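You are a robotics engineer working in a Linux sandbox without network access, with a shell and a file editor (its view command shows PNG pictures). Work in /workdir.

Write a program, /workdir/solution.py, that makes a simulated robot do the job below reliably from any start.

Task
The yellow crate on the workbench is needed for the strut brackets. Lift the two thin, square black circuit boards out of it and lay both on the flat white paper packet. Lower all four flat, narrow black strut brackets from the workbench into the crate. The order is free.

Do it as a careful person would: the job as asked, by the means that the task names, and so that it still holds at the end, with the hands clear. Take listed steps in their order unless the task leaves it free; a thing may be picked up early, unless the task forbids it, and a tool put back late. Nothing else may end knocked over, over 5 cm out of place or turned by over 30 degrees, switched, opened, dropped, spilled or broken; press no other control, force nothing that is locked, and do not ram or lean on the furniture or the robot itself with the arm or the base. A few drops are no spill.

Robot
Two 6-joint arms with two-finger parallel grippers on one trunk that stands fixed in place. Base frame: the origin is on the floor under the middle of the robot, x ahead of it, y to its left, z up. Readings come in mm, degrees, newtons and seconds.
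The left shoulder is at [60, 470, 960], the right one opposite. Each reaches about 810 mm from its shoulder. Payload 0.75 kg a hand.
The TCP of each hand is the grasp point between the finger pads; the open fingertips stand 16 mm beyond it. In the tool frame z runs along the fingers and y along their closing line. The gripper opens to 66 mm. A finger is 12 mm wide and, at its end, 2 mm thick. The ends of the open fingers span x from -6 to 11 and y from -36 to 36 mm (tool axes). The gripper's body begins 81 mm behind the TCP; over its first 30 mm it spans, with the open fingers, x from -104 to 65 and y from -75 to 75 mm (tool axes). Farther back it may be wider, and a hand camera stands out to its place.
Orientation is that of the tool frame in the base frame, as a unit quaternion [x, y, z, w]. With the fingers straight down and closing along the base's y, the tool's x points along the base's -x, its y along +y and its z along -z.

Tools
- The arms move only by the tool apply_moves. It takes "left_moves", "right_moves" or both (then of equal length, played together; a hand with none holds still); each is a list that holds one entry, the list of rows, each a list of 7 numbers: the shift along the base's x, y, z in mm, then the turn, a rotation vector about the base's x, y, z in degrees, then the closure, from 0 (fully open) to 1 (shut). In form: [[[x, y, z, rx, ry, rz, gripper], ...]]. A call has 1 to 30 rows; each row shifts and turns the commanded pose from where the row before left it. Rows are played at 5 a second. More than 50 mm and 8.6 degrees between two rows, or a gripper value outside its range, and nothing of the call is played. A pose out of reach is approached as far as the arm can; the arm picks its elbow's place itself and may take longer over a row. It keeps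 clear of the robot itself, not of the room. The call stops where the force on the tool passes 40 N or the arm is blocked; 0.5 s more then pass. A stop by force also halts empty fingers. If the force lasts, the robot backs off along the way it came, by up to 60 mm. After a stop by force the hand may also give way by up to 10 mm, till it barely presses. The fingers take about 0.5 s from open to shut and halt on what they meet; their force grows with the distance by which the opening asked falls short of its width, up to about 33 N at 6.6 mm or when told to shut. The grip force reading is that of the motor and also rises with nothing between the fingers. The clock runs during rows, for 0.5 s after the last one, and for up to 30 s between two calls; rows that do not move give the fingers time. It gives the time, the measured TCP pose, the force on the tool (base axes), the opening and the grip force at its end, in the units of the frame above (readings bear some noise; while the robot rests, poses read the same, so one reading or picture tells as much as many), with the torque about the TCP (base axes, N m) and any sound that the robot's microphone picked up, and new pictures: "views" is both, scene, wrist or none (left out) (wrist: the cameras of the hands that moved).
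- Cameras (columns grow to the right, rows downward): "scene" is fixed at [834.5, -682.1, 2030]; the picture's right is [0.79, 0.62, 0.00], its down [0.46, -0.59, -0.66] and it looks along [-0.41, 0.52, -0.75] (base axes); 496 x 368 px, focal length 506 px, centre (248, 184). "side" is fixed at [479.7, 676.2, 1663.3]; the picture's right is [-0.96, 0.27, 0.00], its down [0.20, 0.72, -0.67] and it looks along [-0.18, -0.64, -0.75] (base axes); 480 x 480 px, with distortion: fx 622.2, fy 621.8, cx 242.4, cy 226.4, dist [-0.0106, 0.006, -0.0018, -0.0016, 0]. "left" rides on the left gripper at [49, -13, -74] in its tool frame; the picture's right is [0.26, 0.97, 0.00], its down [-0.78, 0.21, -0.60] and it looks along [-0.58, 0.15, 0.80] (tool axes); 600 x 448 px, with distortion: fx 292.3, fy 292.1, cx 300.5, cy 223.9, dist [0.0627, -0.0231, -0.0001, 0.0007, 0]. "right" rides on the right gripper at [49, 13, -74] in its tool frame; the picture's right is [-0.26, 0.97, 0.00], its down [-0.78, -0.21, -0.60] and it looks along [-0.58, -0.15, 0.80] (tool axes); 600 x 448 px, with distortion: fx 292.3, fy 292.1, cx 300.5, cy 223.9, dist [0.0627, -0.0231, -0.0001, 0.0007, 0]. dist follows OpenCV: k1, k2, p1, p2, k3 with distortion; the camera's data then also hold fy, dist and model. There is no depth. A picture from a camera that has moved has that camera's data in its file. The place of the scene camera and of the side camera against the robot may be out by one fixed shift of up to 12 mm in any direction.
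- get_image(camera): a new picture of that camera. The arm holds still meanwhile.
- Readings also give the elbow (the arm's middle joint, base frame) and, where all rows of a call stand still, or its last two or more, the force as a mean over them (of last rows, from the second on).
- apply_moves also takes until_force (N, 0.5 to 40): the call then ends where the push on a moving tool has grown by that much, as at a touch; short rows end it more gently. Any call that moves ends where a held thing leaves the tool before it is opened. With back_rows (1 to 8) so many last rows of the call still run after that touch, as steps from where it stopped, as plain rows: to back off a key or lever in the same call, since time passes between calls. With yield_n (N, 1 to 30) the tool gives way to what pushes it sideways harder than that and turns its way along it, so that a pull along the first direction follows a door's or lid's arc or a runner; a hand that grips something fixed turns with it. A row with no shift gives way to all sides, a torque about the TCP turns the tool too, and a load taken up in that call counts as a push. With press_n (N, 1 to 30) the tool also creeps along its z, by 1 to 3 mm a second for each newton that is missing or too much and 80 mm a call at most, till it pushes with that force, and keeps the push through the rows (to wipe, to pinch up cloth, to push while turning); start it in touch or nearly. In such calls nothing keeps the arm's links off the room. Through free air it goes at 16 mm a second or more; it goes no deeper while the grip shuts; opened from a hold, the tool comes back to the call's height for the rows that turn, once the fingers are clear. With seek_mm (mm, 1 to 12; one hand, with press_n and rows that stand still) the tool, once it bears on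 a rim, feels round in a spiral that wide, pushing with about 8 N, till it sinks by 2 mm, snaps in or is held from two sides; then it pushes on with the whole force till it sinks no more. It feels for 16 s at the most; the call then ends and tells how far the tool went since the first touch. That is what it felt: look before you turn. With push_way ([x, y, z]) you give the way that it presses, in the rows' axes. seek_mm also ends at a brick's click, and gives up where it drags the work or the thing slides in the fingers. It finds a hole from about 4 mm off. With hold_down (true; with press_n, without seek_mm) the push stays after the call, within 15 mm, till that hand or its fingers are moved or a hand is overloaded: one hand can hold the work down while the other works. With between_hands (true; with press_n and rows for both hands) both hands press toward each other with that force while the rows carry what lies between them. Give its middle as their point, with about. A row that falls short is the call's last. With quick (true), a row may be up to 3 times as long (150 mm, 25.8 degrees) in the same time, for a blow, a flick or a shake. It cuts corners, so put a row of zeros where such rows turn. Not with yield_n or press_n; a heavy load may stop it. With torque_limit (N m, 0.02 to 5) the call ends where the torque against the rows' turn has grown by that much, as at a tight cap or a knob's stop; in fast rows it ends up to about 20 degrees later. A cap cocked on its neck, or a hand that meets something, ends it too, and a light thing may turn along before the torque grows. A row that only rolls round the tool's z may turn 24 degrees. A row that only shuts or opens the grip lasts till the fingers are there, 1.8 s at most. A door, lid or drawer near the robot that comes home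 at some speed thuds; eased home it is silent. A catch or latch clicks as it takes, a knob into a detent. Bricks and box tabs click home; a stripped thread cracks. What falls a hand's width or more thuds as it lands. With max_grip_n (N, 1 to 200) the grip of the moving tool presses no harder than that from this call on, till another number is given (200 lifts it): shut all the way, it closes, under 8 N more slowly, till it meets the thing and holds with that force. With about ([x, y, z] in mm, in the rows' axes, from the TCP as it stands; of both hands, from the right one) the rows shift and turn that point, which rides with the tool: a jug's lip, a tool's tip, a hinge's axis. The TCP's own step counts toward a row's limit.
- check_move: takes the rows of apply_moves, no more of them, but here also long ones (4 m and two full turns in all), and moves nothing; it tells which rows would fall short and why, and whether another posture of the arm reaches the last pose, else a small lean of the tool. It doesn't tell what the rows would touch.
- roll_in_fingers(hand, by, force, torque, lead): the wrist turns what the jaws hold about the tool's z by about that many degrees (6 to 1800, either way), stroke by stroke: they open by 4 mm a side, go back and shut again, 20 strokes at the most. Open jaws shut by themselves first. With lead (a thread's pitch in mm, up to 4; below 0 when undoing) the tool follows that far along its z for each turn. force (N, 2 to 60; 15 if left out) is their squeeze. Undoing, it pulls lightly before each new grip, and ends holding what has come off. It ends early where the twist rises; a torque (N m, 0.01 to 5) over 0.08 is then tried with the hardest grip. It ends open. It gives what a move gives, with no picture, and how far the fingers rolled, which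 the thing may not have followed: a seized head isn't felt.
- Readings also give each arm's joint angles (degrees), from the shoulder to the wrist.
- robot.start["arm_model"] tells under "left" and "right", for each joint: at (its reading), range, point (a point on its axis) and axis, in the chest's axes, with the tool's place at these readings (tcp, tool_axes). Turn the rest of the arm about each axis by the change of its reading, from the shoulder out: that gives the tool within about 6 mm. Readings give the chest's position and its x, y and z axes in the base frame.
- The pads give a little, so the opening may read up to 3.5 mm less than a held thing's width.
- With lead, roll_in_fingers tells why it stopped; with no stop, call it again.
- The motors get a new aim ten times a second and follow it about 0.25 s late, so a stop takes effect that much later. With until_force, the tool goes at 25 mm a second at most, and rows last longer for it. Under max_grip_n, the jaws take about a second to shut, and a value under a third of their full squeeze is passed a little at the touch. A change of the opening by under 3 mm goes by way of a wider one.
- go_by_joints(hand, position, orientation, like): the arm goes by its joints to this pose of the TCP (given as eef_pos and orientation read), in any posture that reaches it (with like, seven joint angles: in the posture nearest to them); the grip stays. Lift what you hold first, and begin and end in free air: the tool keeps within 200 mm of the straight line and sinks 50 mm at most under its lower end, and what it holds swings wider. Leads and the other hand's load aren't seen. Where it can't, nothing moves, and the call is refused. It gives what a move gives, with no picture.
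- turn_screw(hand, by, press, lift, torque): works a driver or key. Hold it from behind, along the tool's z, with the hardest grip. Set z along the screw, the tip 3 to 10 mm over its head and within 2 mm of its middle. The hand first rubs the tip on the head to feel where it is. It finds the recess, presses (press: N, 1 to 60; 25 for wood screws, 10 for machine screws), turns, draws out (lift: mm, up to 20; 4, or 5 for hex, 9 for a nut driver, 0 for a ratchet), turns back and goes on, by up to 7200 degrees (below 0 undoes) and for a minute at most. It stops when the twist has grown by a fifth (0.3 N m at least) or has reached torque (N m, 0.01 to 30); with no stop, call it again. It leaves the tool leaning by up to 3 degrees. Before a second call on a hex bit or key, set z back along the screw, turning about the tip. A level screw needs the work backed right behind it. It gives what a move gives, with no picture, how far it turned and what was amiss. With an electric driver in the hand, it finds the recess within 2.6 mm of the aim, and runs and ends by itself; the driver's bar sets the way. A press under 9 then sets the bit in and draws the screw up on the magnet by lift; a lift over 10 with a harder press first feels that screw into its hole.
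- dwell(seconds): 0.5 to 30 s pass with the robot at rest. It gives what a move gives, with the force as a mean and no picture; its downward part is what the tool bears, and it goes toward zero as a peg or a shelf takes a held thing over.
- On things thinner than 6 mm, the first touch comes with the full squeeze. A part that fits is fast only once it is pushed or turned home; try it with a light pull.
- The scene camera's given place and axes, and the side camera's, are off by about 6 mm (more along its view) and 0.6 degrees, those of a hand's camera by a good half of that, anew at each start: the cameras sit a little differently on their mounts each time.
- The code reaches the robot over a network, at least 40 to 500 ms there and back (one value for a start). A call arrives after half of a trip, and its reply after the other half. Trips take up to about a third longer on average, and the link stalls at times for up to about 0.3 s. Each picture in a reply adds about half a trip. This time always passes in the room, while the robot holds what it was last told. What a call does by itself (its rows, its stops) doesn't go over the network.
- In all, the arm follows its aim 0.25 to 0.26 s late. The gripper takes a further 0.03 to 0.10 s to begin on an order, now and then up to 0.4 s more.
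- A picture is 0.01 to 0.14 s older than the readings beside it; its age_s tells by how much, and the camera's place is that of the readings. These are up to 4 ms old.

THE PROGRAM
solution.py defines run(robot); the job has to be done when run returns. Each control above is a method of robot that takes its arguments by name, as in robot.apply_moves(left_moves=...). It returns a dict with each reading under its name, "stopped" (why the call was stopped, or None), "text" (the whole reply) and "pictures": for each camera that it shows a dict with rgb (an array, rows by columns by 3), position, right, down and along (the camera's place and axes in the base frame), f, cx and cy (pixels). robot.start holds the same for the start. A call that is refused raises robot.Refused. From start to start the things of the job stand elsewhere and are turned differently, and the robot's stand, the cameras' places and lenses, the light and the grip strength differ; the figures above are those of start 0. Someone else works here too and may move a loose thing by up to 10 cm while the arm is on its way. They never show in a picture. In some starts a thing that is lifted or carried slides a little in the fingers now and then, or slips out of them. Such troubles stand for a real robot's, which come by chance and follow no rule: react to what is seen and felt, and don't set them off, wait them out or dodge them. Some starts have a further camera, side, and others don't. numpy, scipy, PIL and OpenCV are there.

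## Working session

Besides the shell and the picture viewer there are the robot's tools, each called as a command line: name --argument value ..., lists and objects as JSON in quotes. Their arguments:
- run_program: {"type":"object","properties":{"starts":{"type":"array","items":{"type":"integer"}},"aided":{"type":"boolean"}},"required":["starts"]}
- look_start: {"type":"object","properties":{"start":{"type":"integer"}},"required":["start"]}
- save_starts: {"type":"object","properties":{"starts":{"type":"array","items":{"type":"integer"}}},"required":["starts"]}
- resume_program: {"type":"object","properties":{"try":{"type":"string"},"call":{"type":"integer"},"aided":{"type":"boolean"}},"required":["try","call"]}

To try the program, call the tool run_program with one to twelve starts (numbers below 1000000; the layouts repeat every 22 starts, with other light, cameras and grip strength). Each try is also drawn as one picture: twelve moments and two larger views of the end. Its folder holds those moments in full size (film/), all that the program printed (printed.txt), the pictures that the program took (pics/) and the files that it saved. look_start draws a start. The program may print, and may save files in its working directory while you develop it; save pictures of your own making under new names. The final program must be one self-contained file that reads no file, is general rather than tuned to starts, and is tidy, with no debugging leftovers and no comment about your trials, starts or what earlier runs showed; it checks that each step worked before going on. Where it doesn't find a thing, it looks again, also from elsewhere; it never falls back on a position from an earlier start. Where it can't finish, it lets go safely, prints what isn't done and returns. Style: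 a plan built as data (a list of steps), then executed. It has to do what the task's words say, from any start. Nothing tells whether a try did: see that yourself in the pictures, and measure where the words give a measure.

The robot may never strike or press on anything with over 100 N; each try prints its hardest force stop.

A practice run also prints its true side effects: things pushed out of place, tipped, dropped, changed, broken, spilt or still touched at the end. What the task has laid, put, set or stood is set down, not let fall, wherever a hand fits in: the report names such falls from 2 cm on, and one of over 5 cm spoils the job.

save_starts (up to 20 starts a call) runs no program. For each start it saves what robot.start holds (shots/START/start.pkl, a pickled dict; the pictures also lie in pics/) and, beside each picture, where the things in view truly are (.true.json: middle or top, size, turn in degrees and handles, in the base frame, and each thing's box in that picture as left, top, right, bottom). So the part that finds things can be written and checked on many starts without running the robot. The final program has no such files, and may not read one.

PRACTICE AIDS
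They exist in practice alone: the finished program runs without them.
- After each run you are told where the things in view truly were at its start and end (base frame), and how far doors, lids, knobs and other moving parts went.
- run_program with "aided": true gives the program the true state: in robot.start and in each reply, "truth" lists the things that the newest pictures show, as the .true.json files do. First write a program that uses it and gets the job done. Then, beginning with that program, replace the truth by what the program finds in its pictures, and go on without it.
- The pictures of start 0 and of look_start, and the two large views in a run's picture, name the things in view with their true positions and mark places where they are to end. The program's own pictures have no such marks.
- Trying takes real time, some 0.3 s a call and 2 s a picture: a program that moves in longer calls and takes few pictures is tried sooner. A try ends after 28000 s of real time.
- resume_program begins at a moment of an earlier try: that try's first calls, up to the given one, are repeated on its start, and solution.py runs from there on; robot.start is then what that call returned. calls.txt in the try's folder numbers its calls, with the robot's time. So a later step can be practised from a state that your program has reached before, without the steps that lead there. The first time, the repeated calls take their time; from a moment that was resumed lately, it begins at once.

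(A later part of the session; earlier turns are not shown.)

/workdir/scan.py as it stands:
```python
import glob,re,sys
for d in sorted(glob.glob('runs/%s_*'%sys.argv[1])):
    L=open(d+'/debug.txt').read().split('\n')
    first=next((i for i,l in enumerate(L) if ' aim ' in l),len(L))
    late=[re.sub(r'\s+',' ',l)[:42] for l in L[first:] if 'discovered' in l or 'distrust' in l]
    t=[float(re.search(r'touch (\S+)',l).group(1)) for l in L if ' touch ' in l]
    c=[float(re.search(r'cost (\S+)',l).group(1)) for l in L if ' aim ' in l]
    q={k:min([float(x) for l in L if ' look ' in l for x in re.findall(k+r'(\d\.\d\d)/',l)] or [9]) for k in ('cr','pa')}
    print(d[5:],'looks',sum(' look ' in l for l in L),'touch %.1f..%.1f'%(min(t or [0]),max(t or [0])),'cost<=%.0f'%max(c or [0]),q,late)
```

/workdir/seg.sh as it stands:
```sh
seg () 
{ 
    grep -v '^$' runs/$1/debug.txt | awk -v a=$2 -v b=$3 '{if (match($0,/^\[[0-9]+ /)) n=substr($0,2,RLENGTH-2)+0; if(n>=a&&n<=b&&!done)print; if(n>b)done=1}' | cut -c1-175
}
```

run_program --starts '[200,201,202,203,204,205,206,207,208,209,210,211]'

```text
start 200: the program ran to its end; ended at 321 s after 185 calls; force stops 0; side effects: none; picture: runs/041_start200/film.png
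truly, at the start (base frame, mm): square sensor board middle [364.0, -20.0, 907.0], turned -90.0 degrees; white packet middle [566.0, -156.0, 902.0], turned -179.0 degrees; square sensor board middle [415.0, -20.0, 908.0], turned -90.0 degrees; strut bracket middle [427.0, -153.0, 904.0], turned 141.0 degrees; yellow crate middle [389.0, -20.0, 936.0], turned -90.0 degrees; strut bracket middle [472.0, -140.0, 904.0], turned -126.0 degrees; strut bracket middle [470.0, -183.0, 904.0], turned -127.0 degrees; strut bracket middle [419.0, -206.0, 904.0], turned -124.0 degrees
truly, at the end (base frame, mm): square sensor board middle [557.0, -133.0, 907.0], turned -75.0 degrees; white packet middle [566.0, -158.0, 902.0], turned -179.0 degrees; square sensor board middle [569.0, -190.0, 907.0], turned -85.0 degrees; strut bracket middle [426.0, -30.0, 908.0], turned -179.0 degrees; yellow crate middle [389.0, -18.0, 935.0], turned -88.0 degrees; strut bracket middle [357.0, -2.0, 908.0], turned -176.0 degrees; strut bracket middle [419.0, -3.0, 908.0], turned -170.0 degrees; strut bracket middle [366.0, -31.0, 908.0], turned -176.0 degrees; hex driver middle [372.0, -757.0, 909.0], turned 73.0 degrees; hex driver middle [489.0, -765.0, 908.0], turned 4.0 degrees; cap screw middle [447.0, -798.0, 919.0], turned -84.0 degrees; cap screw middle [445.0, -813.0, 915.0], turned 55.0 degrees
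[185] The job is done.

start 201: the program ran to its end; ended at 286 s after 181 calls; force stops 0; side effects: none; picture: runs/041_start201/film.png
truly, at the start (base frame, mm): square sensor board middle [364.0, -20.0, 907.0], turned -90.0 degrees; white packet middle [588.0, -145.0, 902.0], turned 19.0 degrees; square sensor board middle [415.0, -20.0, 908.0], turned -90.0 degrees; strut bracket middle [427.0, -153.0, 904.0], turned 141.0 degrees; yellow crate middle [389.0, -20.0, 936.0], turned -90.0 degrees; strut bracket middle [472.0, -140.0, 904.0], turned -126.0 degrees; strut bracket middle [470.0, -183.0, 904.0], turned -127.0 degrees; strut bracket middle [419.0, -206.0, 904.0], turned -124.0 degrees
truly, at the end (base frame, mm): square sensor board middle [568.0, -125.0, 907.0], turned -66.0 degrees; white packet middle [589.0, -147.0, 902.0], turned 19.0 degrees; square sensor board middle [589.0, -179.0, 907.0], turned -66.0 degrees; strut bracket middle [424.0, 6.0, 908.0], turned -173.0 degrees; yellow crate middle [388.0, -16.0, 935.0], turned -87.0 degrees; strut bracket middle [356.0, -38.0, 908.0], turned -178.0 degrees; strut bracket middle [369.0, -7.0, 908.0], turned -177.0 degrees; strut bracket middle [419.0, -26.0, 908.0], turned -177.0 degrees; hex driver middle [372.0, -757.0, 909.0], turned 73.0 degrees; hex driver middle [489.0, -765.0, 908.0], turned 4.0 degrees
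[181] The job is done.

start 202: the program ran to its end; ended at 301 s after 180 calls; force stops 0; side effects: none; picture: runs/041_start202/film.png
truly, at the start (base frame, mm): square sensor board middle [364.0, -70.0, 907.0], turned -90.0 degrees; white packet middle [565.0, -202.0, 902.0], turned -173.0 degrees; square sensor board middle [415.0, -70.0, 908.0], turned -90.0 degrees; strut bracket middle [427.0, -203.0, 904.0], turned 141.0 degrees; yellow crate middle [389.0, -70.0, 936.0], turned -90.0 degrees; strut bracket middle [472.0, -190.0, 904.0], turned -126.0 degrees; strut bracket middle [470.0, -233.0, 904.0], turned -127.0 degrees; strut bracket middle [419.0, -256.0, 904.0], turned -124.0 degrees
truly, at the end (base frame, mm): square sensor board middle [559.0, -172.0, 907.0], turned -78.0 degrees; white packet middle [566.0, -203.0, 902.0], turned -173.0 degrees; square sensor board middle [570.0, -234.0, 907.0], turned -82.0 degrees; strut bracket middle [418.0, -51.0, 908.0], turned -180.0 degrees; yellow crate middle [388.0, -70.0, 935.0], turned -89.0 degrees; strut bracket middle [358.0, -88.0, 908.0], turned 180.0 degrees; strut bracket middle [362.0, -61.0, 908.0], turned -179.0 degrees; strut bracket middle [421.0, -82.0, 908.0], turned -176.0 degrees; cap screw middle [438.0, -782.0, 902.0], turned 111.0 degrees
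[180] The job is done.

start 203: the program ran to its end; ended at 286 s after 178 calls; force stops 0; side effects: none; picture: runs/041_start203/film.png
truly, at the start (base frame, mm): square sensor board middle [364.0, -20.0, 907.0], turned -90.0 degrees; white packet middle [563.0, -225.0, 902.0], turned 9.0 degrees; square sensor board middle [415.0, -20.0, 908.0], turned -90.0 degrees; strut bracket middle [427.0, -153.0, 904.0], turned 141.0 degrees; yellow crate middle [389.0, -20.0, 936.0], turned -90.0 degrees; strut bracket middle [472.0, -140.0, 904.0], turned -126.0 degrees; strut bracket middle [470.0, -184.0, 904.0], turned -127.0 degrees; strut bracket middle [419.0, -207.0, 904.0], turned -124.0 degrees; nut bag middle [548.0, 34.0, 909.0], turned -63.0 degrees
truly, at the end (base frame, mm): square sensor board middle [556.0, -196.0, 907.0], turned -78.0 degrees; white packet middle [563.0, -225.0, 902.0], turned 9.0 degrees; square sensor board middle [563.0, -257.0, 907.0], turned -80.0 degrees; strut bracket middle [420.0, -27.0, 917.0], turned 180.0 degrees; yellow crate middle [388.0, -14.0, 935.0], turned -88.0 degrees; strut bracket middle [357.0, -33.0, 908.0], turned -178.0 degrees; strut bracket middle [370.0, 0.0, 908.0], turned -179.0 degrees; strut bracket middle [419.0, -28.0, 908.0], turned 179.0 degrees; hex driver middle [372.0, -757.0, 909.0], turned 73.0 degrees; hex driver middle [489.0, -766.0, 908.0], turned 4.0 degrees
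[178] The job is done.

start 204: the program ran to its end; ended at 324 s after 189 calls; force stops 0; side effects: none; picture: runs/041_start204/film.png
truly, at the start (base frame, mm): square sensor board middle [364.0, -20.0, 907.0], turned -90.0 degrees; white packet middle [587.0, -134.0, 902.0], turned -73.0 degrees; square sensor board middle [415.0, -20.0, 908.0], turned -90.0 degrees; strut bracket middle [427.0, -153.0, 904.0], turned 141.0 degrees; yellow crate middle [389.0, -20.0, 936.0], turned -90.0 degrees; strut bracket middle [472.0, -140.0, 904.0], turned -126.0 degrees; strut bracket middle [470.0, -184.0, 904.0], turned -127.0 degrees; strut bracket middle [419.0, -207.0, 904.0], turned -124.0 degrees; nut bag middle [548.0, 34.0, 909.0], turned -63.0 degrees
truly, at the end (base frame, mm): square sensor board middle [605.0, -134.0, 907.0], turned -64.0 degrees; white packet middle [588.0, -133.0, 902.0], turned -73.0 degrees; square sensor board middle [557.0, -145.0, 907.0], turned -71.0 degrees; strut bracket middle [422.0, -32.0, 908.0], turned -179.0 degrees; yellow crate middle [388.0, -17.0, 935.0], turned -87.0 degrees; strut bracket middle [359.0, 1.0, 908.0], turned -173.0 degrees; strut bracket middle [419.0, 1.0, 908.0], turned -174.0 degrees; strut bracket middle [363.0, -30.0, 908.0], turned -179.0 degrees; cap screw middle [438.0, -732.0, 902.0], turned 111.0 degrees; hex driver middle [372.0, -757.0, 909.0], turned 73.0 degrees; hex driver middle [489.0, -766.0, 908.0], turned 4.0 degrees; cap screw middle [447.0, -798.0, 919.0], turned -85.0 degrees; cap screw middle [450.0, -805.0, 918.0], turned 120.0 degrees; cap screw middle [445.0, -813.0, 915.0], turned 55.0 degrees; cap screw middle [454.0, -813.0, 918.0],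 turned 80.0 degrees
[189] The job is done.

start 205: the program ran to its end; ended at 330 s after 207 calls; force stops 0; side effects: none; picture: runs/041_start205/film.png
truly, at the start (base frame, mm): square sensor board middle [364.0, -20.0, 907.0], turned -90.0 degrees; white packet middle [580.0, -156.0, 902.0], turned 108.0 degrees; square sensor board middle [415.0, -20.0, 908.0], turned -90.0 degrees; strut bracket middle [427.0, -153.0, 904.0], turned 141.0 degrees; yellow crate middle [389.0, -20.0, 936.0], turned -90.0 degrees; strut bracket middle [472.0, -140.0, 904.0], turned -126.0 degrees; strut bracket middle [470.0, -184.0, 904.0], turned -127.0 degrees; strut bracket middle [419.0, -207.0, 904.0], turned -124.0 degrees; nut bag middle [548.0, 34.0, 909.0], turned -63.0 degrees
truly, at the end (base frame, mm): square sensor board middle [602.0, -151.0, 907.0], turned -68.0 degrees; white packet middle [581.0, -158.0, 902.0], turned 108.0 degrees; square sensor board middle [552.0, -163.0, 907.0], turned -71.0 degrees; strut bracket middle [423.0, 0.0, 913.0], turned -176.0 degrees; yellow crate middle [388.0, -19.0, 935.0], turned -89.0 degrees; strut bracket middle [354.0, -40.0, 908.0], turned 179.0 degrees; strut bracket middle [369.0, -8.0, 908.0], turned -177.0 degrees; strut bracket middle [420.0, -33.0, 908.0], turned -179.0 degrees; cap screw middle [438.0, -732.0, 902.0], turned 111.0 degrees; hex driver middle [372.0, -757.0, 909.0], turned 73.0 degrees; hex driver middle [489.0, -766.0, 908.0], turned 4.0 degrees; cap screw middle [447.0, -798.0, 919.0], turned -85.0 degrees; cap screw middle [461.0, -806.0, 919.0], turned 7.0 degrees
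[56] lay board 2 on the packet: stopped in row 22 (right hand): the held thing left the tool; the commanded pose is now the measured on
[207] The job is done.

start 206: the program ran to its end; ended at 358 s after 205 calls; force stops 0; side effects: none; picture: runs/041_start206/film.png
truly, at the start (base frame, mm): square sensor board middle [414.0, 30.0, 907.0], turned -90.0 degrees; white packet middle [635.0, -160.0, 902.0], turned -172.0 degrees; square sensor board middle [465.0, 30.0, 908.0], turned -90.0 degrees; strut bracket middle [477.0, -103.0, 904.0], turned 141.0 degrees; yellow crate middle [439.0, 30.0, 936.0], turned -90.0 degrees; strut bracket middle [522.0, -90.0, 904.0], turned -126.0 degrees; strut bracket middle [520.0, -134.0, 904.0], turned -127.0 degrees; strut bracket middle [469.0, -157.0, 904.0], turned -124.0 degrees; nut bag middle [598.0, 84.0, 909.0], turned -63.0 degrees
truly, at the end (base frame, mm): square sensor board middle [625.0, -189.0, 907.0], turned -70.0 degrees; white packet middle [635.0, -159.0, 902.0], turned -172.0 degrees; square sensor board middle [619.0, -136.0, 907.0], turned -68.0 degrees; strut bracket middle [426.0, 45.0, 917.0], turned 6.0 degrees; yellow crate middle [442.0, 27.0, 935.0], turned -90.0 degrees; strut bracket middle [471.0, 41.0, 908.0], turned -90.0 degrees; strut bracket middle [421.0, 13.0, 908.0], turned -177.0 degrees; strut bracket middle [424.0, 42.0, 908.0], turned 180.0 degrees; hex driver middle [422.0, -707.0, 909.0], turned 73.0 degrees; hex driver middle [539.0, -716.0, 908.0], turned 4.0 degrees; screw drawer middle [538.0, -757.0, 923.0], turned -76.0 degrees
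[205] The job is done.

start 207: the program ran to its end; ended at 293 s after 185 calls; force stops 0; side effects: none; picture: runs/041_start207/film.png
truly, at the start (base frame, mm): square sensor board middle [364.0, -20.0, 907.0], turned -90.0 degrees; white packet middle [575.0, -228.0, 902.0], turned -155.0 degrees; square sensor board middle [415.0, -20.0, 908.0], turned -90.0 degrees; strut bracket middle [427.0, -153.0, 904.0], turned 141.0 degrees; yellow crate middle [389.0, -20.0, 936.0], turned -90.0 degrees; strut bracket middle [472.0, -140.0, 904.0], turned -126.0 degrees; strut bracket middle [470.0, -183.0, 904.0], turned -127.0 degrees; strut bracket middle [419.0, -206.0, 904.0], turned -124.0 degrees; nut bag middle [548.0, 34.0, 909.0], turned -63.0 degrees
truly, at the end (base frame, mm): square sensor board middle [589.0, -259.0, 907.0], turned -65.0 degrees; white packet middle [575.0, -228.0, 902.0], turned -155.0 degrees; square sensor board middle [564.0, -199.0, 907.0], turned -64.0 degrees; strut bracket middle [423.0, 4.0, 913.0], turned -177.0 degrees; yellow crate middle [388.0, -17.0, 935.0], turned -89.0 degrees; strut bracket middle [355.0, -36.0, 908.0], turned -177.0 degrees; strut bracket middle [369.0, -6.0, 908.0], turned -178.0 degrees; strut bracket middle [413.0, -28.0, 908.0], turned -179.0 degrees; cap screw middle [438.0, -732.0, 902.0], turned 111.0 degrees; hex driver middle [372.0, -757.0, 909.0], turned 73.0 degrees; hex driver middle [489.0, -765.0, 908.0], turned 4.0 degrees; cap screw middle [447.0, -798.0, 919.0], turned -84.0 degrees; cap screw middle [450.0, -805.0, 918.0], turned 120.0 degrees
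[185] The job is done.

start 208: the program ran to its end; ended at 319 s after 180 calls; force stops 0; side effects: none; picture: runs/041_start208/film.png
truly, at the start (base frame, mm): square sensor board middle [364.0, -20.0, 907.0], turned -90.0 degrees; white packet middle [569.0, -250.0, 902.0], turned -81.0 degrees; square sensor board middle [415.0, -20.0, 908.0], turned -90.0 degrees; strut bracket middle [427.0, -153.0, 904.0], turned 141.0 degrees; yellow crate middle [389.0, -20.0, 936.0], turned -90.0 degrees; strut bracket middle [472.0, -140.0, 904.0], turned -126.0 degrees; strut bracket middle [470.0, -184.0, 904.0], turned -127.0 degrees; strut bracket middle [419.0, -207.0, 904.0], turned -124.0 degrees; nut bag middle [548.0, 34.0, 909.0], turned -63.0 degrees
truly, at the end (base frame, mm): square sensor board middle [596.0, -241.0, 907.0], turned -78.0 degrees; white packet middle [569.0, -246.0, 902.0], turned -81.0 degrees; square sensor board middle [538.0, -252.0, 907.0], turned -77.0 degrees; strut bracket middle [425.0, -2.0, 908.0], turned -172.0 degrees; yellow crate middle [389.0, -18.0, 935.0], turned -89.0 degrees; strut bracket middle [359.0, -35.0, 908.0], turned 179.0 degrees; strut bracket middle [368.0, -5.0, 908.0], turned -178.0 degrees; strut bracket middle [419.0, -30.0, 908.0], turned 180.0 degrees; hex driver middle [372.0, -757.0, 909.0], turned 73.0 degrees; hex driver middle [489.0, -766.0, 908.0], turned 4.0 degrees; cap screw middle [445.0, -813.0, 915.0], turned 55.0 degrees
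[180] The job is done.

start 209: the program ran to its end; ended at 309 s after 188 calls; force stops 0; side effects: none; picture: runs/041_start209/film.png
truly, at the start (base frame, mm): square sensor board middle [364.0, -20.0, 907.0], turned -90.0 degrees; white packet middle [570.0, -138.0, 902.0], turned 167.0 degrees; square sensor board middle [415.0, -20.0, 908.0], turned -90.0 degrees; strut bracket middle [427.0, -153.0, 904.0], turned 141.0 degrees; yellow crate middle [389.0, -20.0, 936.0], turned -90.0 degrees; strut bracket middle [472.0, -140.0, 904.0], turned -126.0 degrees; strut bracket middle [470.0, -183.0, 904.0], turned -127.0 degrees; strut bracket middle [419.0, -206.0, 904.0], turned -124.0 degrees; nut bag middle [548.0, 34.0, 909.0], turned -63.0 degrees
truly, at the end (base frame, mm): square sensor board middle [566.0, -117.0, 907.0], turned -28.0 degrees; white packet middle [568.0, -140.0, 902.0], turned 167.0 degrees; square sensor board middle [558.0, -170.0, 907.0], turned -96.0 degrees; strut bracket middle [423.0, -1.0, 908.0], turned -170.0 degrees; yellow crate middle [389.0, -18.0, 935.0], turned -88.0 degrees; strut bracket middle [355.0, -38.0, 908.0], turned 179.0 degrees; strut bracket middle [367.0, -7.0, 908.0], turned -176.0 degrees; strut bracket middle [422.0, -30.0, 908.0], turned -177.0 degrees; cap screw middle [438.0, -732.0, 902.0], turned 111.0 degrees; hex driver middle [372.0, -757.0, 909.0], turned 73.0 degrees; hex driver middle [489.0, -765.0, 908.0], turned 4.0 degrees; cap screw middle [447.0, -798.0, 919.0], turned -84.0 degrees; cap screw middle [450.0, -805.0, 918.0], turned 120.0 degrees; cap screw middle [445.0, -813.0, 915.0], turned 55.0 degrees; cap screw middle [454.0, -813.0, 918.0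], turned 80.0 degrees
[188] The job is done.

start 210: the program ran to its end; ended at 306 s after 186 calls; force stops 0; side effects: none; picture: runs/041_start210/film.png
truly, at the start (base frame, mm): square sensor board middle [414.0, -20.0, 907.0], turned -90.0 degrees; white packet middle [627.0, -188.0, 902.0], turned -148.0 degrees; square sensor board middle [465.0, -20.0, 908.0], turned -90.0 degrees; strut bracket middle [477.0, -153.0, 904.0], turned 141.0 degrees; yellow crate middle [439.0, -20.0, 936.0], turned -90.0 degrees; strut bracket middle [522.0, -140.0, 904.0], turned -126.0 degrees; strut bracket middle [520.0, -184.0, 904.0], turned -127.0 degrees; strut bracket middle [469.0, -207.0, 904.0], turned -124.0 degrees; nut bag middle [598.0, 34.0, 909.0], turned -63.0 degrees
truly, at the end (base frame, mm): square sensor board middle [598.0, -169.0, 907.0], turned -62.0 degrees; white packet middle [626.0, -187.0, 902.0], turned -148.0 degrees; square sensor board middle [633.0, -220.0, 907.0], turned -62.0 degrees; strut bracket middle [473.0, -34.0, 908.0], turned 179.0 degrees; yellow crate middle [438.0, -20.0, 935.0], turned -89.0 degrees; strut bracket middle [408.0, -2.0, 908.0], turned -179.0 degrees; strut bracket middle [471.0, -1.0, 908.0], turned -170.0 degrees; strut bracket middle [415.0, -31.0, 908.0], turned 180.0 degrees; hex driver middle [422.0, -757.0, 909.0], turned 73.0 degrees; hex driver middle [539.0, -766.0, 908.0], turned 4.0 degrees
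[186] The job is done.

start 211: the program ran to its end; ended at 295 s after 177 calls; force stops 0; side effects: none; picture: runs/041_start211/film.png
truly, at the start (base frame, mm): square sensor board middle [364.0, -20.0, 907.0], turned -90.0 degrees; white packet middle [580.0, -245.0, 902.0], turned -148.0 degrees; square sensor board middle [415.0, -20.0, 908.0], turned -90.0 degrees; strut bracket middle [427.0, -153.0, 904.0], turned 141.0 degrees; yellow crate middle [389.0, -20.0, 936.0], turned -90.0 degrees; strut bracket middle [472.0, -140.0, 904.0], turned -126.0 degrees; strut bracket middle [470.0, -184.0, 904.0], turned -127.0 degrees; strut bracket middle [419.0, -207.0, 904.0], turned -124.0 degrees; nut bag middle [548.0, 34.0, 909.0], turned -63.0 degrees
truly, at the end (base frame, mm): square sensor board middle [559.0, -219.0, 907.0], turned -59.0 degrees; white packet middle [580.0, -244.0, 902.0], turned -148.0 degrees; square sensor board middle [600.0, -268.0, 907.0], turned -60.0 degrees; strut bracket middle [417.0, -2.0, 908.0], turned 175.0 degrees; yellow crate middle [386.0, -19.0, 935.0], turned -92.0 degrees; strut bracket middle [350.0, -39.0, 908.0], turned 177.0 degrees; strut bracket middle [361.0, -9.0, 908.0], turned -178.0 degrees; strut bracket middle [416.0, -34.0, 908.0], turned 177.0 degrees; cap screw middle [438.0, -732.0, 902.0], turned 111.0 degrees; hex driver middle [372.0, -757.0, 909.0], turned 73.0 degrees; hex driver middle [489.0, -766.0, 908.0], turned 4.0 degrees; cap screw middle [447.0, -798.0, 919.0], turned -85.0 degrees; cap screw middle [445.0, -813.0, 915.0], turned 55.0 degrees; cap screw middle [454.0, -813.0, 918.0], turned 80.0 degrees; cap screw middle [451.0, -820.0, 920.0],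 turned 82.0 degrees; cap screw middle [445.0, -820.0, 915.0], turned 20.0 degrees
[177] The job is done.
```

```bash
cd /workdir && python3 scan.py 041 | cut -c1-260; source seg.sh; seg 041_start205 50 85 | grep -vE "move|settled|opening" | cut -c1-150
```

```text
041_start200 looks 43 touch -4.2..1.3 cost<=5 {'cr': 0.81, 'pa': 0.83} []
041_start201 looks 43 touch -4.8..3.5 cost<=6 {'cr': 0.81, 'pa': 0.81} []
041_start202 looks 43 touch -2.5..1.2 cost<=6 {'cr': 0.79, 'pa': 0.82} []
041_start203 looks 43 touch -2.2..6.5 cost<=7 {'cr': 0.84, 'pa': 0.83} []
041_start204 looks 43 touch -6.1..0.7 cost<=5 {'cr': 0.81, 'pa': 0.67} []
041_start205 looks 47 touch -2.4..4.9 cost<=11 {'cr': 0.82, 'pa': 0.7} ['[61 104s] discovered board 3 [ 548.6 -133.']
041_start206 looks 49 touch -4.2..6.5 cost<=10 {'cr': 0.81, 'pa': 0.82} ["[121 211s] distrust ['bracket', 'crate']"]
041_start207 looks 43 touch -1.1..4.9 cost<=7 {'cr': 0.84, 'pa': 0.8} []
041_start208 looks 43 touch -3.0..1.1 cost<=6 {'cr': 0.8, 'pa': 0.72} []
041_start209 looks 43 touch -4.7..1.3 cost<=6 {'cr': 0.84, 'pa': 0.75} []
041_start210 looks 43 touch -4.0..1.6 cost<=6 {'cr': 0.81, 'pa': 0.81} []
041_start211 looks 43 touch -1.9..0.8 cost<=6 {'cr': 0.78, 'pa': 0.85} []
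[50 84s] look 14 [361 -20 920   1   5   1] kkkskkkk bo0.83/0.63
[51 85s]  aim board 3 [359.2 -21.3 905.1   1.5   4.3  -0. ] cost 3.1
[53 88s]   touch 0.5 off [-0.6 -0.3  0.5  0.2  0.1 -0.1] lead [ 1.8 -1.7  0.9] F [-12.0, -19.5, 4.2]
[54 90s]   grip 39.5 9.6 [358.1 -20.6 905.6   1.7   4.2  -0.2]
[56 93s]   STOP stopped in row 22 (right hand): the held thing left the tool; the commanded pose is now the measured one None
[56 98s] >>> lay board 2 on the packet: stopped in row 22 (right hand): the held thing left the tool; the commanded pose is now the measured one
[61 104s]   discovered board 3 [ 548.6 -133.7   35. ]
[61 104s] look 15 [ 501 -186 1073   33   14    0] kssskskk pa0.85/0.78 bo0.53/1.00 br0.92/0.34
[64 110s] look 16 [ 551 -132  998   37   22    0] kssskkkk pa0.87/0.57 bo0.76/0.36 bo0.69/0.54
[66 113s] look 17 [ 549 -134  949   37   22    0] kssskkkk pa0.85/0.55 bo0.84/0.77 bo0.77/0.73
[70 117s] look 18 [ 552 -132  922   36   23    0] kssskkkk pa0.82/0.47 bo0.92/0.77 bo0.93/0.74
[72 120s]  aim board 3 [ 551.8 -132.9  906.5   36.2   21.8    0.1] cost 11.1
[74 122s]   touch 4.9 off [ 0.8 -0.6  4.9 -0.1  0.7 -0.2] lead [ 3.1 -2.2  1.1] F [-11.4, -8.0, 6.2]
[75 125s]   grip 36.1 9.8 [ 554.2 -134.1  911.2   36.2   22.4   -0.2]
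[77 130s] look 19 [ 601 -155  935   22   24    0] kss-kkkk pa0.78/0.27 bo0.79/0.26
[82 136s]  aim packet 1 [ 601.2 -152.7  909.2   21.7   21.1    0.3] cost 1.1
[85 140s]   touch -0.9 off [ 2.6  0.  -0.9 -0.   0.5  0.1] lead [ 3.4 -3.5  1.9] F [-3.6, -1.0, 9.7]
```

View /workdir/runs/041_start205/film.png

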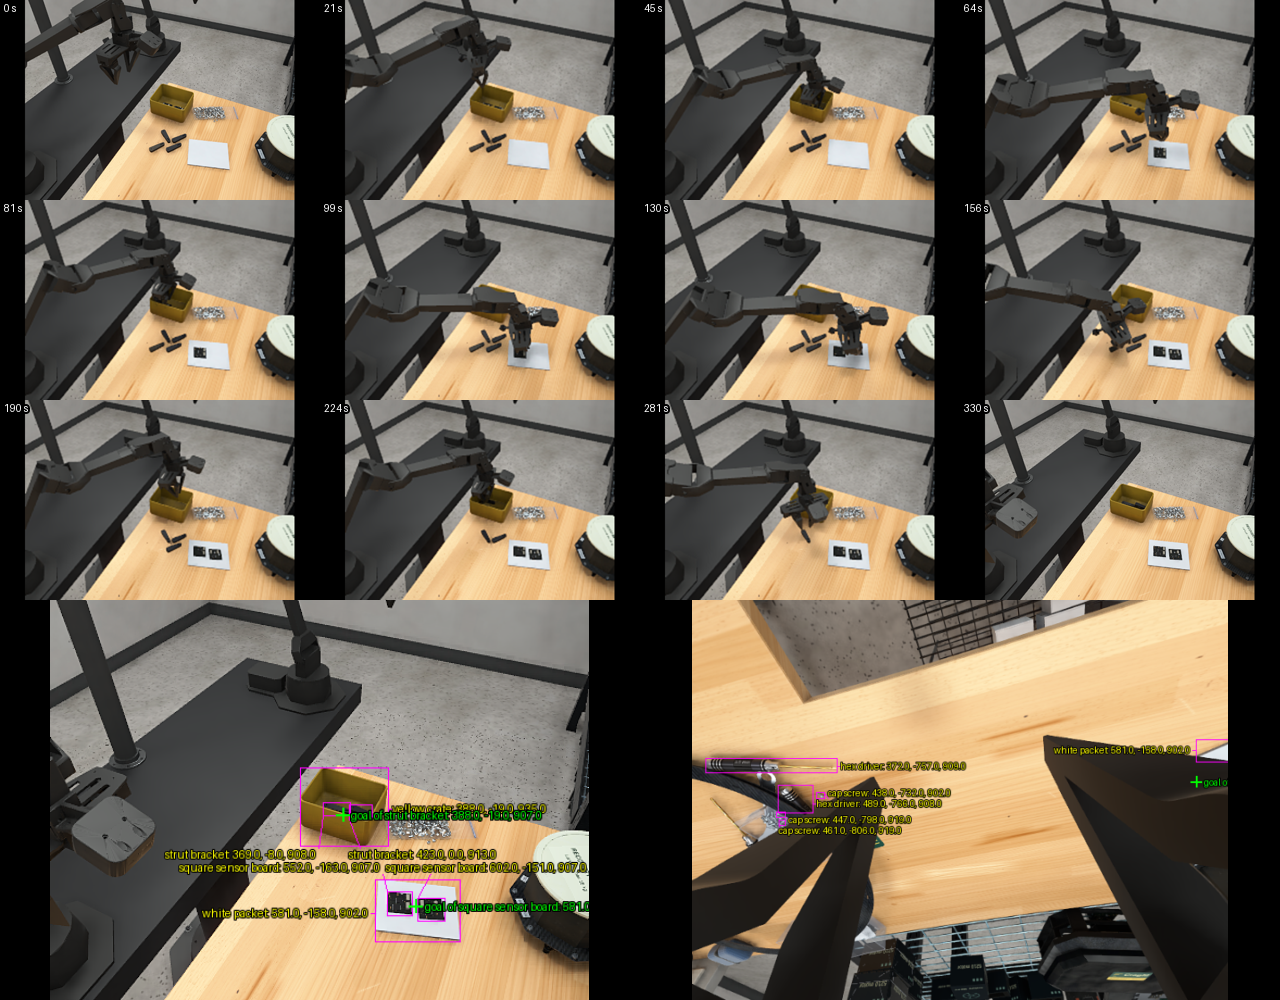

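run_program --starts '[212,213,214,215,216,217,218,219,220,221,228,242]'

```text
start 212: the program ran to its end; ended at 295 s after 179 calls; force stops 0; side effects: none; picture: runs/042_start212/film.png
truly, at the start (base frame, mm): square sensor board middle [364.0, -20.0, 907.0], turned -90.0 degrees; white packet middle [586.0, -168.0, 902.0], turned 53.0 degrees; square sensor board middle [415.0, -20.0, 908.0], turned -90.0 degrees; strut bracket middle [427.0, -153.0, 904.0], turned 141.0 degrees; yellow crate middle [389.0, -20.0, 936.0], turned -90.0 degrees; strut bracket middle [472.0, -140.0, 904.0], turned -126.0 degrees; strut bracket middle [470.0, -184.0, 904.0], turned -127.0 degrees; strut bracket middle [419.0, -207.0, 904.0], turned -124.0 degrees; nut bag middle [548.0, 34.0, 909.0], turned -63.0 degrees
truly, at the end (base frame, mm): square sensor board middle [600.0, -193.0, 907.0], turned -49.0 degrees; white packet middle [586.0, -168.0, 902.0], turned 53.0 degrees; square sensor board middle [561.0, -149.0, 907.0], turned -43.0 degrees; strut bracket middle [419.0, -26.0, 917.0], turned -177.0 degrees; yellow crate middle [388.0, -16.0, 935.0], turned -89.0 degrees; strut bracket middle [357.0, -32.0, 908.0], turned -175.0 degrees; strut bracket middle [368.0, -2.0, 908.0], turned -178.0 degrees; strut bracket middle [416.0, -29.0, 908.0], turned -179.0 degrees; hex driver middle [372.0, -757.0, 909.0], turned 73.0 degrees; hex driver middle [489.0, -766.0, 908.0], turned 4.0 degrees; cap screw middle [445.0, -813.0, 915.0], turned 55.0 degrees
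[179] The job is done.

start 213: the program ran to its end; ended at 301 s after 171 calls; force stops 0; side effects: none; picture: runs/042_start213/film.png
truly, at the start (base frame, mm): square sensor board middle [314.0, -70.0, 907.0], turned -90.0 degrees; white packet middle [523.0, -247.0, 902.0], turned 13.0 degrees; square sensor board middle [365.0, -70.0, 908.0], turned -90.0 degrees; strut bracket middle [377.0, -203.0, 904.0], turned 141.0 degrees; yellow crate middle [339.0, -70.0, 936.0], turned -90.0 degrees; strut bracket middle [422.0, -190.0, 904.0], turned -126.0 degrees; strut bracket middle [420.0, -233.0, 904.0], turned -127.0 degrees; strut bracket middle [369.0, -256.0, 904.0], turned -124.0 degrees
truly, at the end (base frame, mm): square sensor board middle [511.0, -219.0, 907.0], turned -76.0 degrees; white packet middle [523.0, -246.0, 902.0], turned 13.0 degrees; square sensor board middle [530.0, -275.0, 907.0], turned -74.0 degrees; strut bracket middle [308.0, -53.0, 908.0], turned 179.0 degrees; yellow crate middle [338.0, -66.0, 935.0], turned -90.0 degrees; strut bracket middle [308.0, -80.0, 908.0], turned -179.0 degrees; strut bracket middle [370.0, -51.0, 908.0], turned -179.0 degrees; strut bracket middle [370.0, -83.0, 908.0], turned 178.0 degrees; cap screw middle [388.0, -782.0, 902.0], turned 111.0 degrees; hex driver middle [439.0, -815.0, 908.0], turned 4.0 degrees
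[171] The job is done.

start 214: the program ran to its end; ended at 341 s after 184 calls; force stops 0; side effects: none; picture: runs/042_start214/film.png
truly, at the start (base frame, mm): square sensor board middle [364.0, -70.0, 907.0], turned -90.0 degrees; white packet middle [583.0, -278.0, 902.0], turned -163.0 degrees; square sensor board middle [415.0, -70.0, 908.0], turned -90.0 degrees; strut bracket middle [427.0, -203.0, 904.0], turned 141.0 degrees; yellow crate middle [389.0, -70.0, 936.0], turned -90.0 degrees; strut bracket middle [472.0, -190.0, 904.0], turned -126.0 degrees; strut bracket middle [470.0, -234.0, 904.0], turned -127.0 degrees; strut bracket middle [419.0, -257.0, 904.0], turned -124.0 degrees
truly, at the end (base frame, mm): square sensor board middle [574.0, -245.0, 907.0], turned -68.0 degrees; white packet middle [583.0, -276.0, 902.0], turned -163.0 degrees; square sensor board middle [594.0, -306.0, 907.0], turned -72.0 degrees; strut bracket middle [353.0, -60.0, 908.0], turned -180.0 degrees; yellow crate middle [388.0, -72.0, 935.0], turned -89.0 degrees; strut bracket middle [413.0, -56.0, 908.0], turned -180.0 degrees; strut bracket middle [356.0, -87.0, 908.0], turned -179.0 degrees; strut bracket middle [419.0, -85.0, 908.0], turned -177.0 degrees; cap screw middle [438.0, -782.0, 902.0], turned 111.0 degrees
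[184] The job is done.

start 215: the program ran to its end; ended at 304 s after 190 calls; force stops 0; side effects: none; picture: runs/042_start215/film.png
truly, at the start (base frame, mm): square sensor board middle [364.0, -20.0, 907.0], turned -90.0 degrees; white packet middle [581.0, -148.0, 902.0], turned 78.0 degrees; square sensor board middle [415.0, -20.0, 908.0], turned -90.0 degrees; strut bracket middle [427.0, -153.0, 904.0], turned 141.0 degrees; yellow crate middle [389.0, -20.0, 936.0], turned -90.0 degrees; strut bracket middle [472.0, -140.0, 904.0], turned -126.0 degrees; strut bracket middle [470.0, -184.0, 904.0], turned -127.0 degrees; strut bracket middle [419.0, -207.0, 904.0], turned -124.0 degrees; nut bag middle [548.0, 34.0, 909.0], turned -63.0 degrees
truly, at the end (base frame, mm): square sensor board middle [598.0, -162.0, 907.0], turned -39.0 degrees; white packet middle [578.0, -146.0, 902.0], turned 78.0 degrees; square sensor board middle [551.0, -142.0, 907.0], turned -26.0 degrees; strut bracket middle [426.0, 10.0, 908.0], turned -175.0 degrees; yellow crate middle [389.0, -12.0, 935.0], turned -89.0 degrees; strut bracket middle [358.0, -33.0, 908.0], turned -178.0 degrees; strut bracket middle [369.0, 4.0, 908.0], turned 176.0 degrees; strut bracket middle [421.0, -21.0, 908.0], turned -177.0 degrees; hex driver middle [372.0, -757.0, 909.0], turned 73.0 degrees; hex driver middle [489.0, -766.0, 908.0], turned 4.0 degrees; cap screw middle [445.0, -813.0, 915.0], turned 55.0 degrees; cap screw middle [445.0, -820.0, 915.0], turned 20.0 degrees
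[190] The job is done.

start 216: the program ran to its end; ended at 292 s after 181 calls; force stops 0; side effects: none; picture: runs/042_start216/film.png
truly, at the start (base frame, mm): square sensor board middle [364.0, -20.0, 907.0], turned -90.0 degrees; white packet middle [580.0, -139.0, 902.0], turned 163.0 degrees; square sensor board middle [415.0, -20.0, 908.0], turned -90.0 degrees; strut bracket middle [427.0, -153.0, 904.0], turned 141.0 degrees; yellow crate middle [389.0, -20.0, 936.0], turned -90.0 degrees; strut bracket middle [472.0, -140.0, 904.0], turned -126.0 degrees; strut bracket middle [470.0, -183.0, 904.0], turned -127.0 degrees; strut bracket middle [419.0, -206.0, 904.0], turned -124.0 degrees
truly, at the end (base frame, mm): square sensor board middle [572.0, -112.0, 907.0], turned -33.0 degrees; white packet middle [579.0, -137.0, 902.0], turned 163.0 degrees; square sensor board middle [568.0, -164.0, 907.0], turned -92.0 degrees; strut bracket middle [420.0, -10.0, 908.0], turned -179.0 degrees; yellow crate middle [386.0, -22.0, 935.0], turned -90.0 degrees; strut bracket middle [358.0, -8.0, 908.0], turned -177.0 degrees; strut bracket middle [355.0, -42.0, 908.0], turned -180.0 degrees; strut bracket middle [415.0, -37.0, 908.0], turned 180.0 degrees; hex driver middle [372.0, -757.0, 909.0], turned 73.0 degrees; hex driver middle [489.0, -765.0, 908.0], turned 4.0 degrees
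[181] The job is done.

start 217: the program ran to its end; ended at 312 s after 178 calls; force stops 0; side effects: none; picture: runs/042_start217/film.png
truly, at the start (base frame, mm): square sensor board middle [414.0, -20.0, 907.0], turned -90.0 degrees; white packet middle [601.0, -222.0, 902.0], turned 176.0 degrees; square sensor board middle [465.0, -20.0, 908.0], turned -90.0 degrees; strut bracket middle [477.0, -153.0, 904.0], turned 141.0 degrees; yellow crate middle [439.0, -20.0, 936.0], turned -90.0 degrees; strut bracket middle [522.0, -140.0, 904.0], turned -126.0 degrees; strut bracket middle [520.0, -184.0, 904.0], turned -127.0 degrees; strut bracket middle [469.0, -207.0, 904.0], turned -124.0 degrees
truly, at the end (base frame, mm): square sensor board middle [591.0, -255.0, 907.0], turned -90.0 degrees; white packet middle [601.0, -225.0, 902.0], turned 176.0 degrees; square sensor board middle [594.0, -195.0, 907.0], turned -84.0 degrees; strut bracket middle [413.0, -26.0, 917.0], turned -179.0 degrees; yellow crate middle [438.0, -14.0, 935.0], turned -88.0 degrees; strut bracket middle [409.0, 3.0, 908.0], turned -177.0 degrees; strut bracket middle [468.0, -1.0, 908.0], turned -161.0 degrees; strut bracket middle [418.0, -32.0, 908.0], turned -178.0 degrees; hex driver middle [422.0, -757.0, 909.0], turned 73.0 degrees
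[178] The job is done.

start 218: the program ran to its end; ended at 340 s after 185 calls; force stops 0; side effects: none; picture: runs/042_start218/film.png
truly, at the start (base frame, mm): square sensor board middle [364.0, -20.0, 907.0], turned -90.0 degrees; white packet middle [553.0, -129.0, 902.0], turned -179.0 degrees; square sensor board middle [415.0, -20.0, 908.0], turned -90.0 degrees; strut bracket middle [427.0, -153.0, 904.0], turned 141.0 degrees; yellow crate middle [389.0, -20.0, 936.0], turned -90.0 degrees; strut bracket middle [472.0, -140.0, 904.0], turned -126.0 degrees; strut bracket middle [470.0, -184.0, 904.0], turned -127.0 degrees; strut bracket middle [419.0, -207.0, 904.0], turned -124.0 degrees; nut bag middle [548.0, 34.0, 909.0], turned -63.0 degrees
truly, at the end (base frame, mm): square sensor board middle [540.0, -106.0, 907.0], turned -73.0 degrees; white packet middle [554.0, -129.0, 902.0], turned -179.0 degrees; square sensor board middle [557.0, -163.0, 907.0], turned -83.0 degrees; strut bracket middle [423.0, -22.0, 911.0], turned -180.0 degrees; yellow crate middle [388.0, -17.0, 935.0], turned -89.0 degrees; strut bracket middle [357.0, -33.0, 908.0], turned 179.0 degrees; strut bracket middle [370.0, -3.0, 908.0], turned -178.0 degrees; strut bracket middle [417.0, -36.0, 908.0], turned -177.0 degrees; hex driver middle [372.0, -757.0, 909.0], turned 73.0 degrees; hex driver middle [489.0, -766.0, 908.0], turned 4.0 degrees
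[185] The job is done.

start 219: the program ran to its end; ended at 299 s after 178 calls; force stops 0; side effects: none; picture: runs/042_start219/film.png
truly, at the start (base frame, mm): square sensor board middle [414.0, -70.0, 907.0], turned -90.0 degrees; white packet middle [639.0, -284.0, 902.0], turned 76.0 degrees; square sensor board middle [465.0, -70.0, 908.0], turned -90.0 degrees; strut bracket middle [477.0, -203.0, 904.0], turned 141.0 degrees; yellow crate middle [439.0, -70.0, 936.0], turned -90.0 degrees; strut bracket middle [522.0, -190.0, 904.0], turned -126.0 degrees; strut bracket middle [520.0, -234.0, 904.0], turned -127.0 degrees; strut bracket middle [469.0, -257.0, 904.0], turned -124.0 degrees
truly, at the end (base frame, mm): square sensor board middle [654.0, -297.0, 907.0], turned -92.0 degrees; white packet middle [639.0, -288.0, 902.0], turned 76.0 degrees; square sensor board middle [607.0, -280.0, 907.0], turned -96.0 degrees; strut bracket middle [407.0, -83.0, 908.0], turned 180.0 degrees; yellow crate middle [435.0, -65.0, 935.0], turned -91.0 degrees; strut bracket middle [403.0, -52.0, 908.0], turned -178.0 degrees; strut bracket middle [468.0, -51.0, 908.0], turned -180.0 degrees; strut bracket middle [467.0, -79.0, 908.0], turned -180.0 degrees
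[178] The job is done.

start 220: the program ran to its end; ended at 332 s after 174 calls; force stops 0; side effects: none; picture: runs/042_start220/film.png
truly, at the start (base frame, mm): square sensor board middle [272.0, 173.0, 907.0], turned -45.0 degrees; white packet middle [522.0, 255.0, 902.0], turned -113.0 degrees; square sensor board middle [307.0, 208.0, 908.0], turned -45.0 degrees; strut bracket middle [410.0, 123.0, 904.0], turned -174.0 degrees; yellow crate middle [289.0, 190.0, 936.0], turned -45.0 degrees; strut bracket middle [432.0, 164.0, 904.0], turned -81.0 degrees; strut bracket middle [462.0, 132.0, 904.0], turned -82.0 degrees; strut bracket middle [442.0, 79.0, 904.0], turned -79.0 degrees; nut bag middle [364.0, 341.0, 909.0], turned -18.0 degrees; lock nut middle [399.0, 329.0, 902.0], turned -25.0 degrees; lock nut middle [400.0, 317.0, 902.0], turned -45.0 degrees; round pod lid middle [616.0, 449.0, 1014.0], turned -17.0 degrees; parachute pod middle [616.0, 449.0, 955.0], turned -17.0 degrees
truly, at the end (base frame, mm): square sensor board middle [551.0, 242.0, 907.0], turned 66.0 degrees; white packet middle [523.0, 256.0, 902.0], turned -113.0 degrees; square sensor board middle [488.0, 266.0, 907.0], turned 67.0 degrees; strut bracket middle [275.0, 156.0, 908.0], turned 47.0 degrees; yellow crate middle [289.0, 189.0, 935.0], turned -44.0 degrees; strut bracket middle [320.0, 203.0, 908.0], turned 44.0 degrees; strut bracket middle [303.0, 224.0, 908.0], turned 46.0 degrees; strut bracket middle [256.0, 178.0, 908.0], turned -134.0 degrees; nut bag middle [364.0, 341.0, 909.0], turned -18.0 degrees; lock nut middle [399.0, 329.0, 902.0], turned -25.0 degrees; lock nut middle [400.0, 317.0, 902.0], turned -45.0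 degrees; round pod lid middle [616.0, 449.0, 1014.0], turned -17.0 degrees; parachute pod middle [616.0, 449.0, 955.0], turned -17.0 degrees
[174] The job is done.

start 221: the program ran to its end; ended at 317 s after 184 calls; force stops 0; side effects: none; picture: runs/042_start221/film.png
truly, at the start (base frame, mm): square sensor board middle [414.0, -70.0, 907.0], turned -90.0 degrees; white packet middle [627.0, -196.0, 902.0], turned -108.0 degrees; square sensor board middle [465.0, -70.0, 908.0], turned -90.0 degrees; strut bracket middle [477.0, -203.0, 904.0], turned 141.0 degrees; yellow crate middle [439.0, -70.0, 936.0], turned -90.0 degrees; strut bracket middle [522.0, -190.0, 904.0], turned -126.0 degrees; strut bracket middle [520.0, -234.0, 904.0], turned -127.0 degrees; strut bracket middle [469.0, -257.0, 904.0], turned -124.0 degrees
truly, at the end (base frame, mm): square sensor board middle [647.0, -218.0, 907.0], turned -88.0 degrees; white packet middle [627.0, -197.0, 902.0], turned -108.0 degrees; square sensor board middle [599.0, -192.0, 907.0], turned -37.0 degrees; strut bracket middle [467.0, -80.0, 917.0], turned -176.0 degrees; yellow crate middle [438.0, -69.0, 935.0], turned -89.0 degrees; strut bracket middle [405.0, -84.0, 908.0], turned 179.0 degrees; strut bracket middle [419.0, -55.0, 908.0], turned -177.0 degrees; strut bracket middle [466.0, -80.0, 908.0], turned 178.0 degrees
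[184] The job is done.

start 228: the program ran to its end; ended at 384 s after 212 calls; force stops 0; side effects: none; picture: runs/042_start228/film.png
truly, at the start (base frame, mm): square sensor board middle [414.0, 30.0, 907.0], turned -90.0 degrees; white packet middle [635.0, -160.0, 902.0], turned -172.0 degrees; square sensor board middle [465.0, 30.0, 908.0], turned -90.0 degrees; strut bracket middle [477.0, -103.0, 904.0], turned 141.0 degrees; yellow crate middle [439.0, 30.0, 936.0], turned -90.0 degrees; strut bracket middle [522.0, -90.0, 904.0], turned -126.0 degrees; strut bracket middle [520.0, -133.0, 904.0], turned -127.0 degrees; strut bracket middle [469.0, -156.0, 904.0], turned -124.0 degrees
truly, at the end (base frame, mm): square sensor board middle [626.0, -193.0, 907.0], turned -74.0 degrees; white packet middle [636.0, -162.0, 902.0], turned -172.0 degrees; square sensor board middle [615.0, -136.0, 907.0], turned -67.0 degrees; strut bracket middle [431.0, 41.0, 917.0], turned 3.0 degrees; yellow crate middle [442.0, 27.0, 935.0], turned -89.0 degrees; strut bracket middle [471.0, 41.0, 908.0], turned -93.0 degrees; strut bracket middle [428.0, 11.0, 908.0], turned -178.0 degrees; strut bracket middle [422.0, 41.0, 908.0], turned -178.0 degrees; hex driver middle [422.0, -707.0, 909.0], turned 73.0 degrees
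[212] The job is done.

start 242: the program ran to its end; ended at 325 s after 180 calls; force stops 0; side effects: none; picture: runs/042_start242/film.png
truly, at the start (base frame, mm): square sensor board middle [272.0, 173.0, 907.0], turned -45.0 degrees; white packet middle [522.0, 255.0, 902.0], turned -113.0 degrees; square sensor board middle [307.0, 208.0, 908.0], turned -45.0 degrees; strut bracket middle [410.0, 123.0, 904.0], turned -174.0 degrees; yellow crate middle [289.0, 190.0, 936.0], turned -45.0 degrees; strut bracket middle [432.0, 164.0, 904.0], turned -81.0 degrees; strut bracket middle [462.0, 132.0, 904.0], turned -82.0 degrees; strut bracket middle [442.0, 79.0, 904.0], turned -79.0 degrees; nut bag middle [364.0, 341.0, 909.0], turned -18.0 degrees; lock nut middle [399.0, 329.0, 902.0], turned -25.0 degrees; lock nut middle [400.0, 317.0, 902.0], turned -45.0 degrees; round pod lid middle [616.0, 449.0, 1014.0], turned -17.0 degrees; parachute pod middle [616.0, 449.0, 955.0], turned -17.0 degrees
truly, at the end (base frame, mm): square sensor board middle [550.0, 242.0, 907.0], turned 67.0 degrees; white packet middle [522.0, 254.0, 902.0], turned -113.0 degrees; square sensor board middle [494.0, 265.0, 907.0], turned 68.0 degrees; strut bracket middle [304.0, 219.0, 908.0], turned -132.0 degrees; yellow crate middle [293.0, 185.0, 935.0], turned -44.0 degrees; strut bracket middle [279.0, 154.0, 908.0], turned -135.0 degrees; strut bracket middle [325.0, 199.0, 908.0], turned 45.0 degrees; strut bracket middle [258.0, 172.0, 908.0], turned -136.0 degrees; nut bag middle [364.0, 341.0, 909.0], turned -18.0 degrees; lock nut middle [399.0, 329.0, 902.0], turned -25.0 degrees; lock nut middle [400.0, 317.0, 902.0], turned -45.0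 degrees; round pod lid middle [616.0, 449.0, 1014.0], turned -17.0 degrees; parachute pod middle [616.0, 449.0, 955.0], turned -17.0 degrees
[180] The job is done.
```

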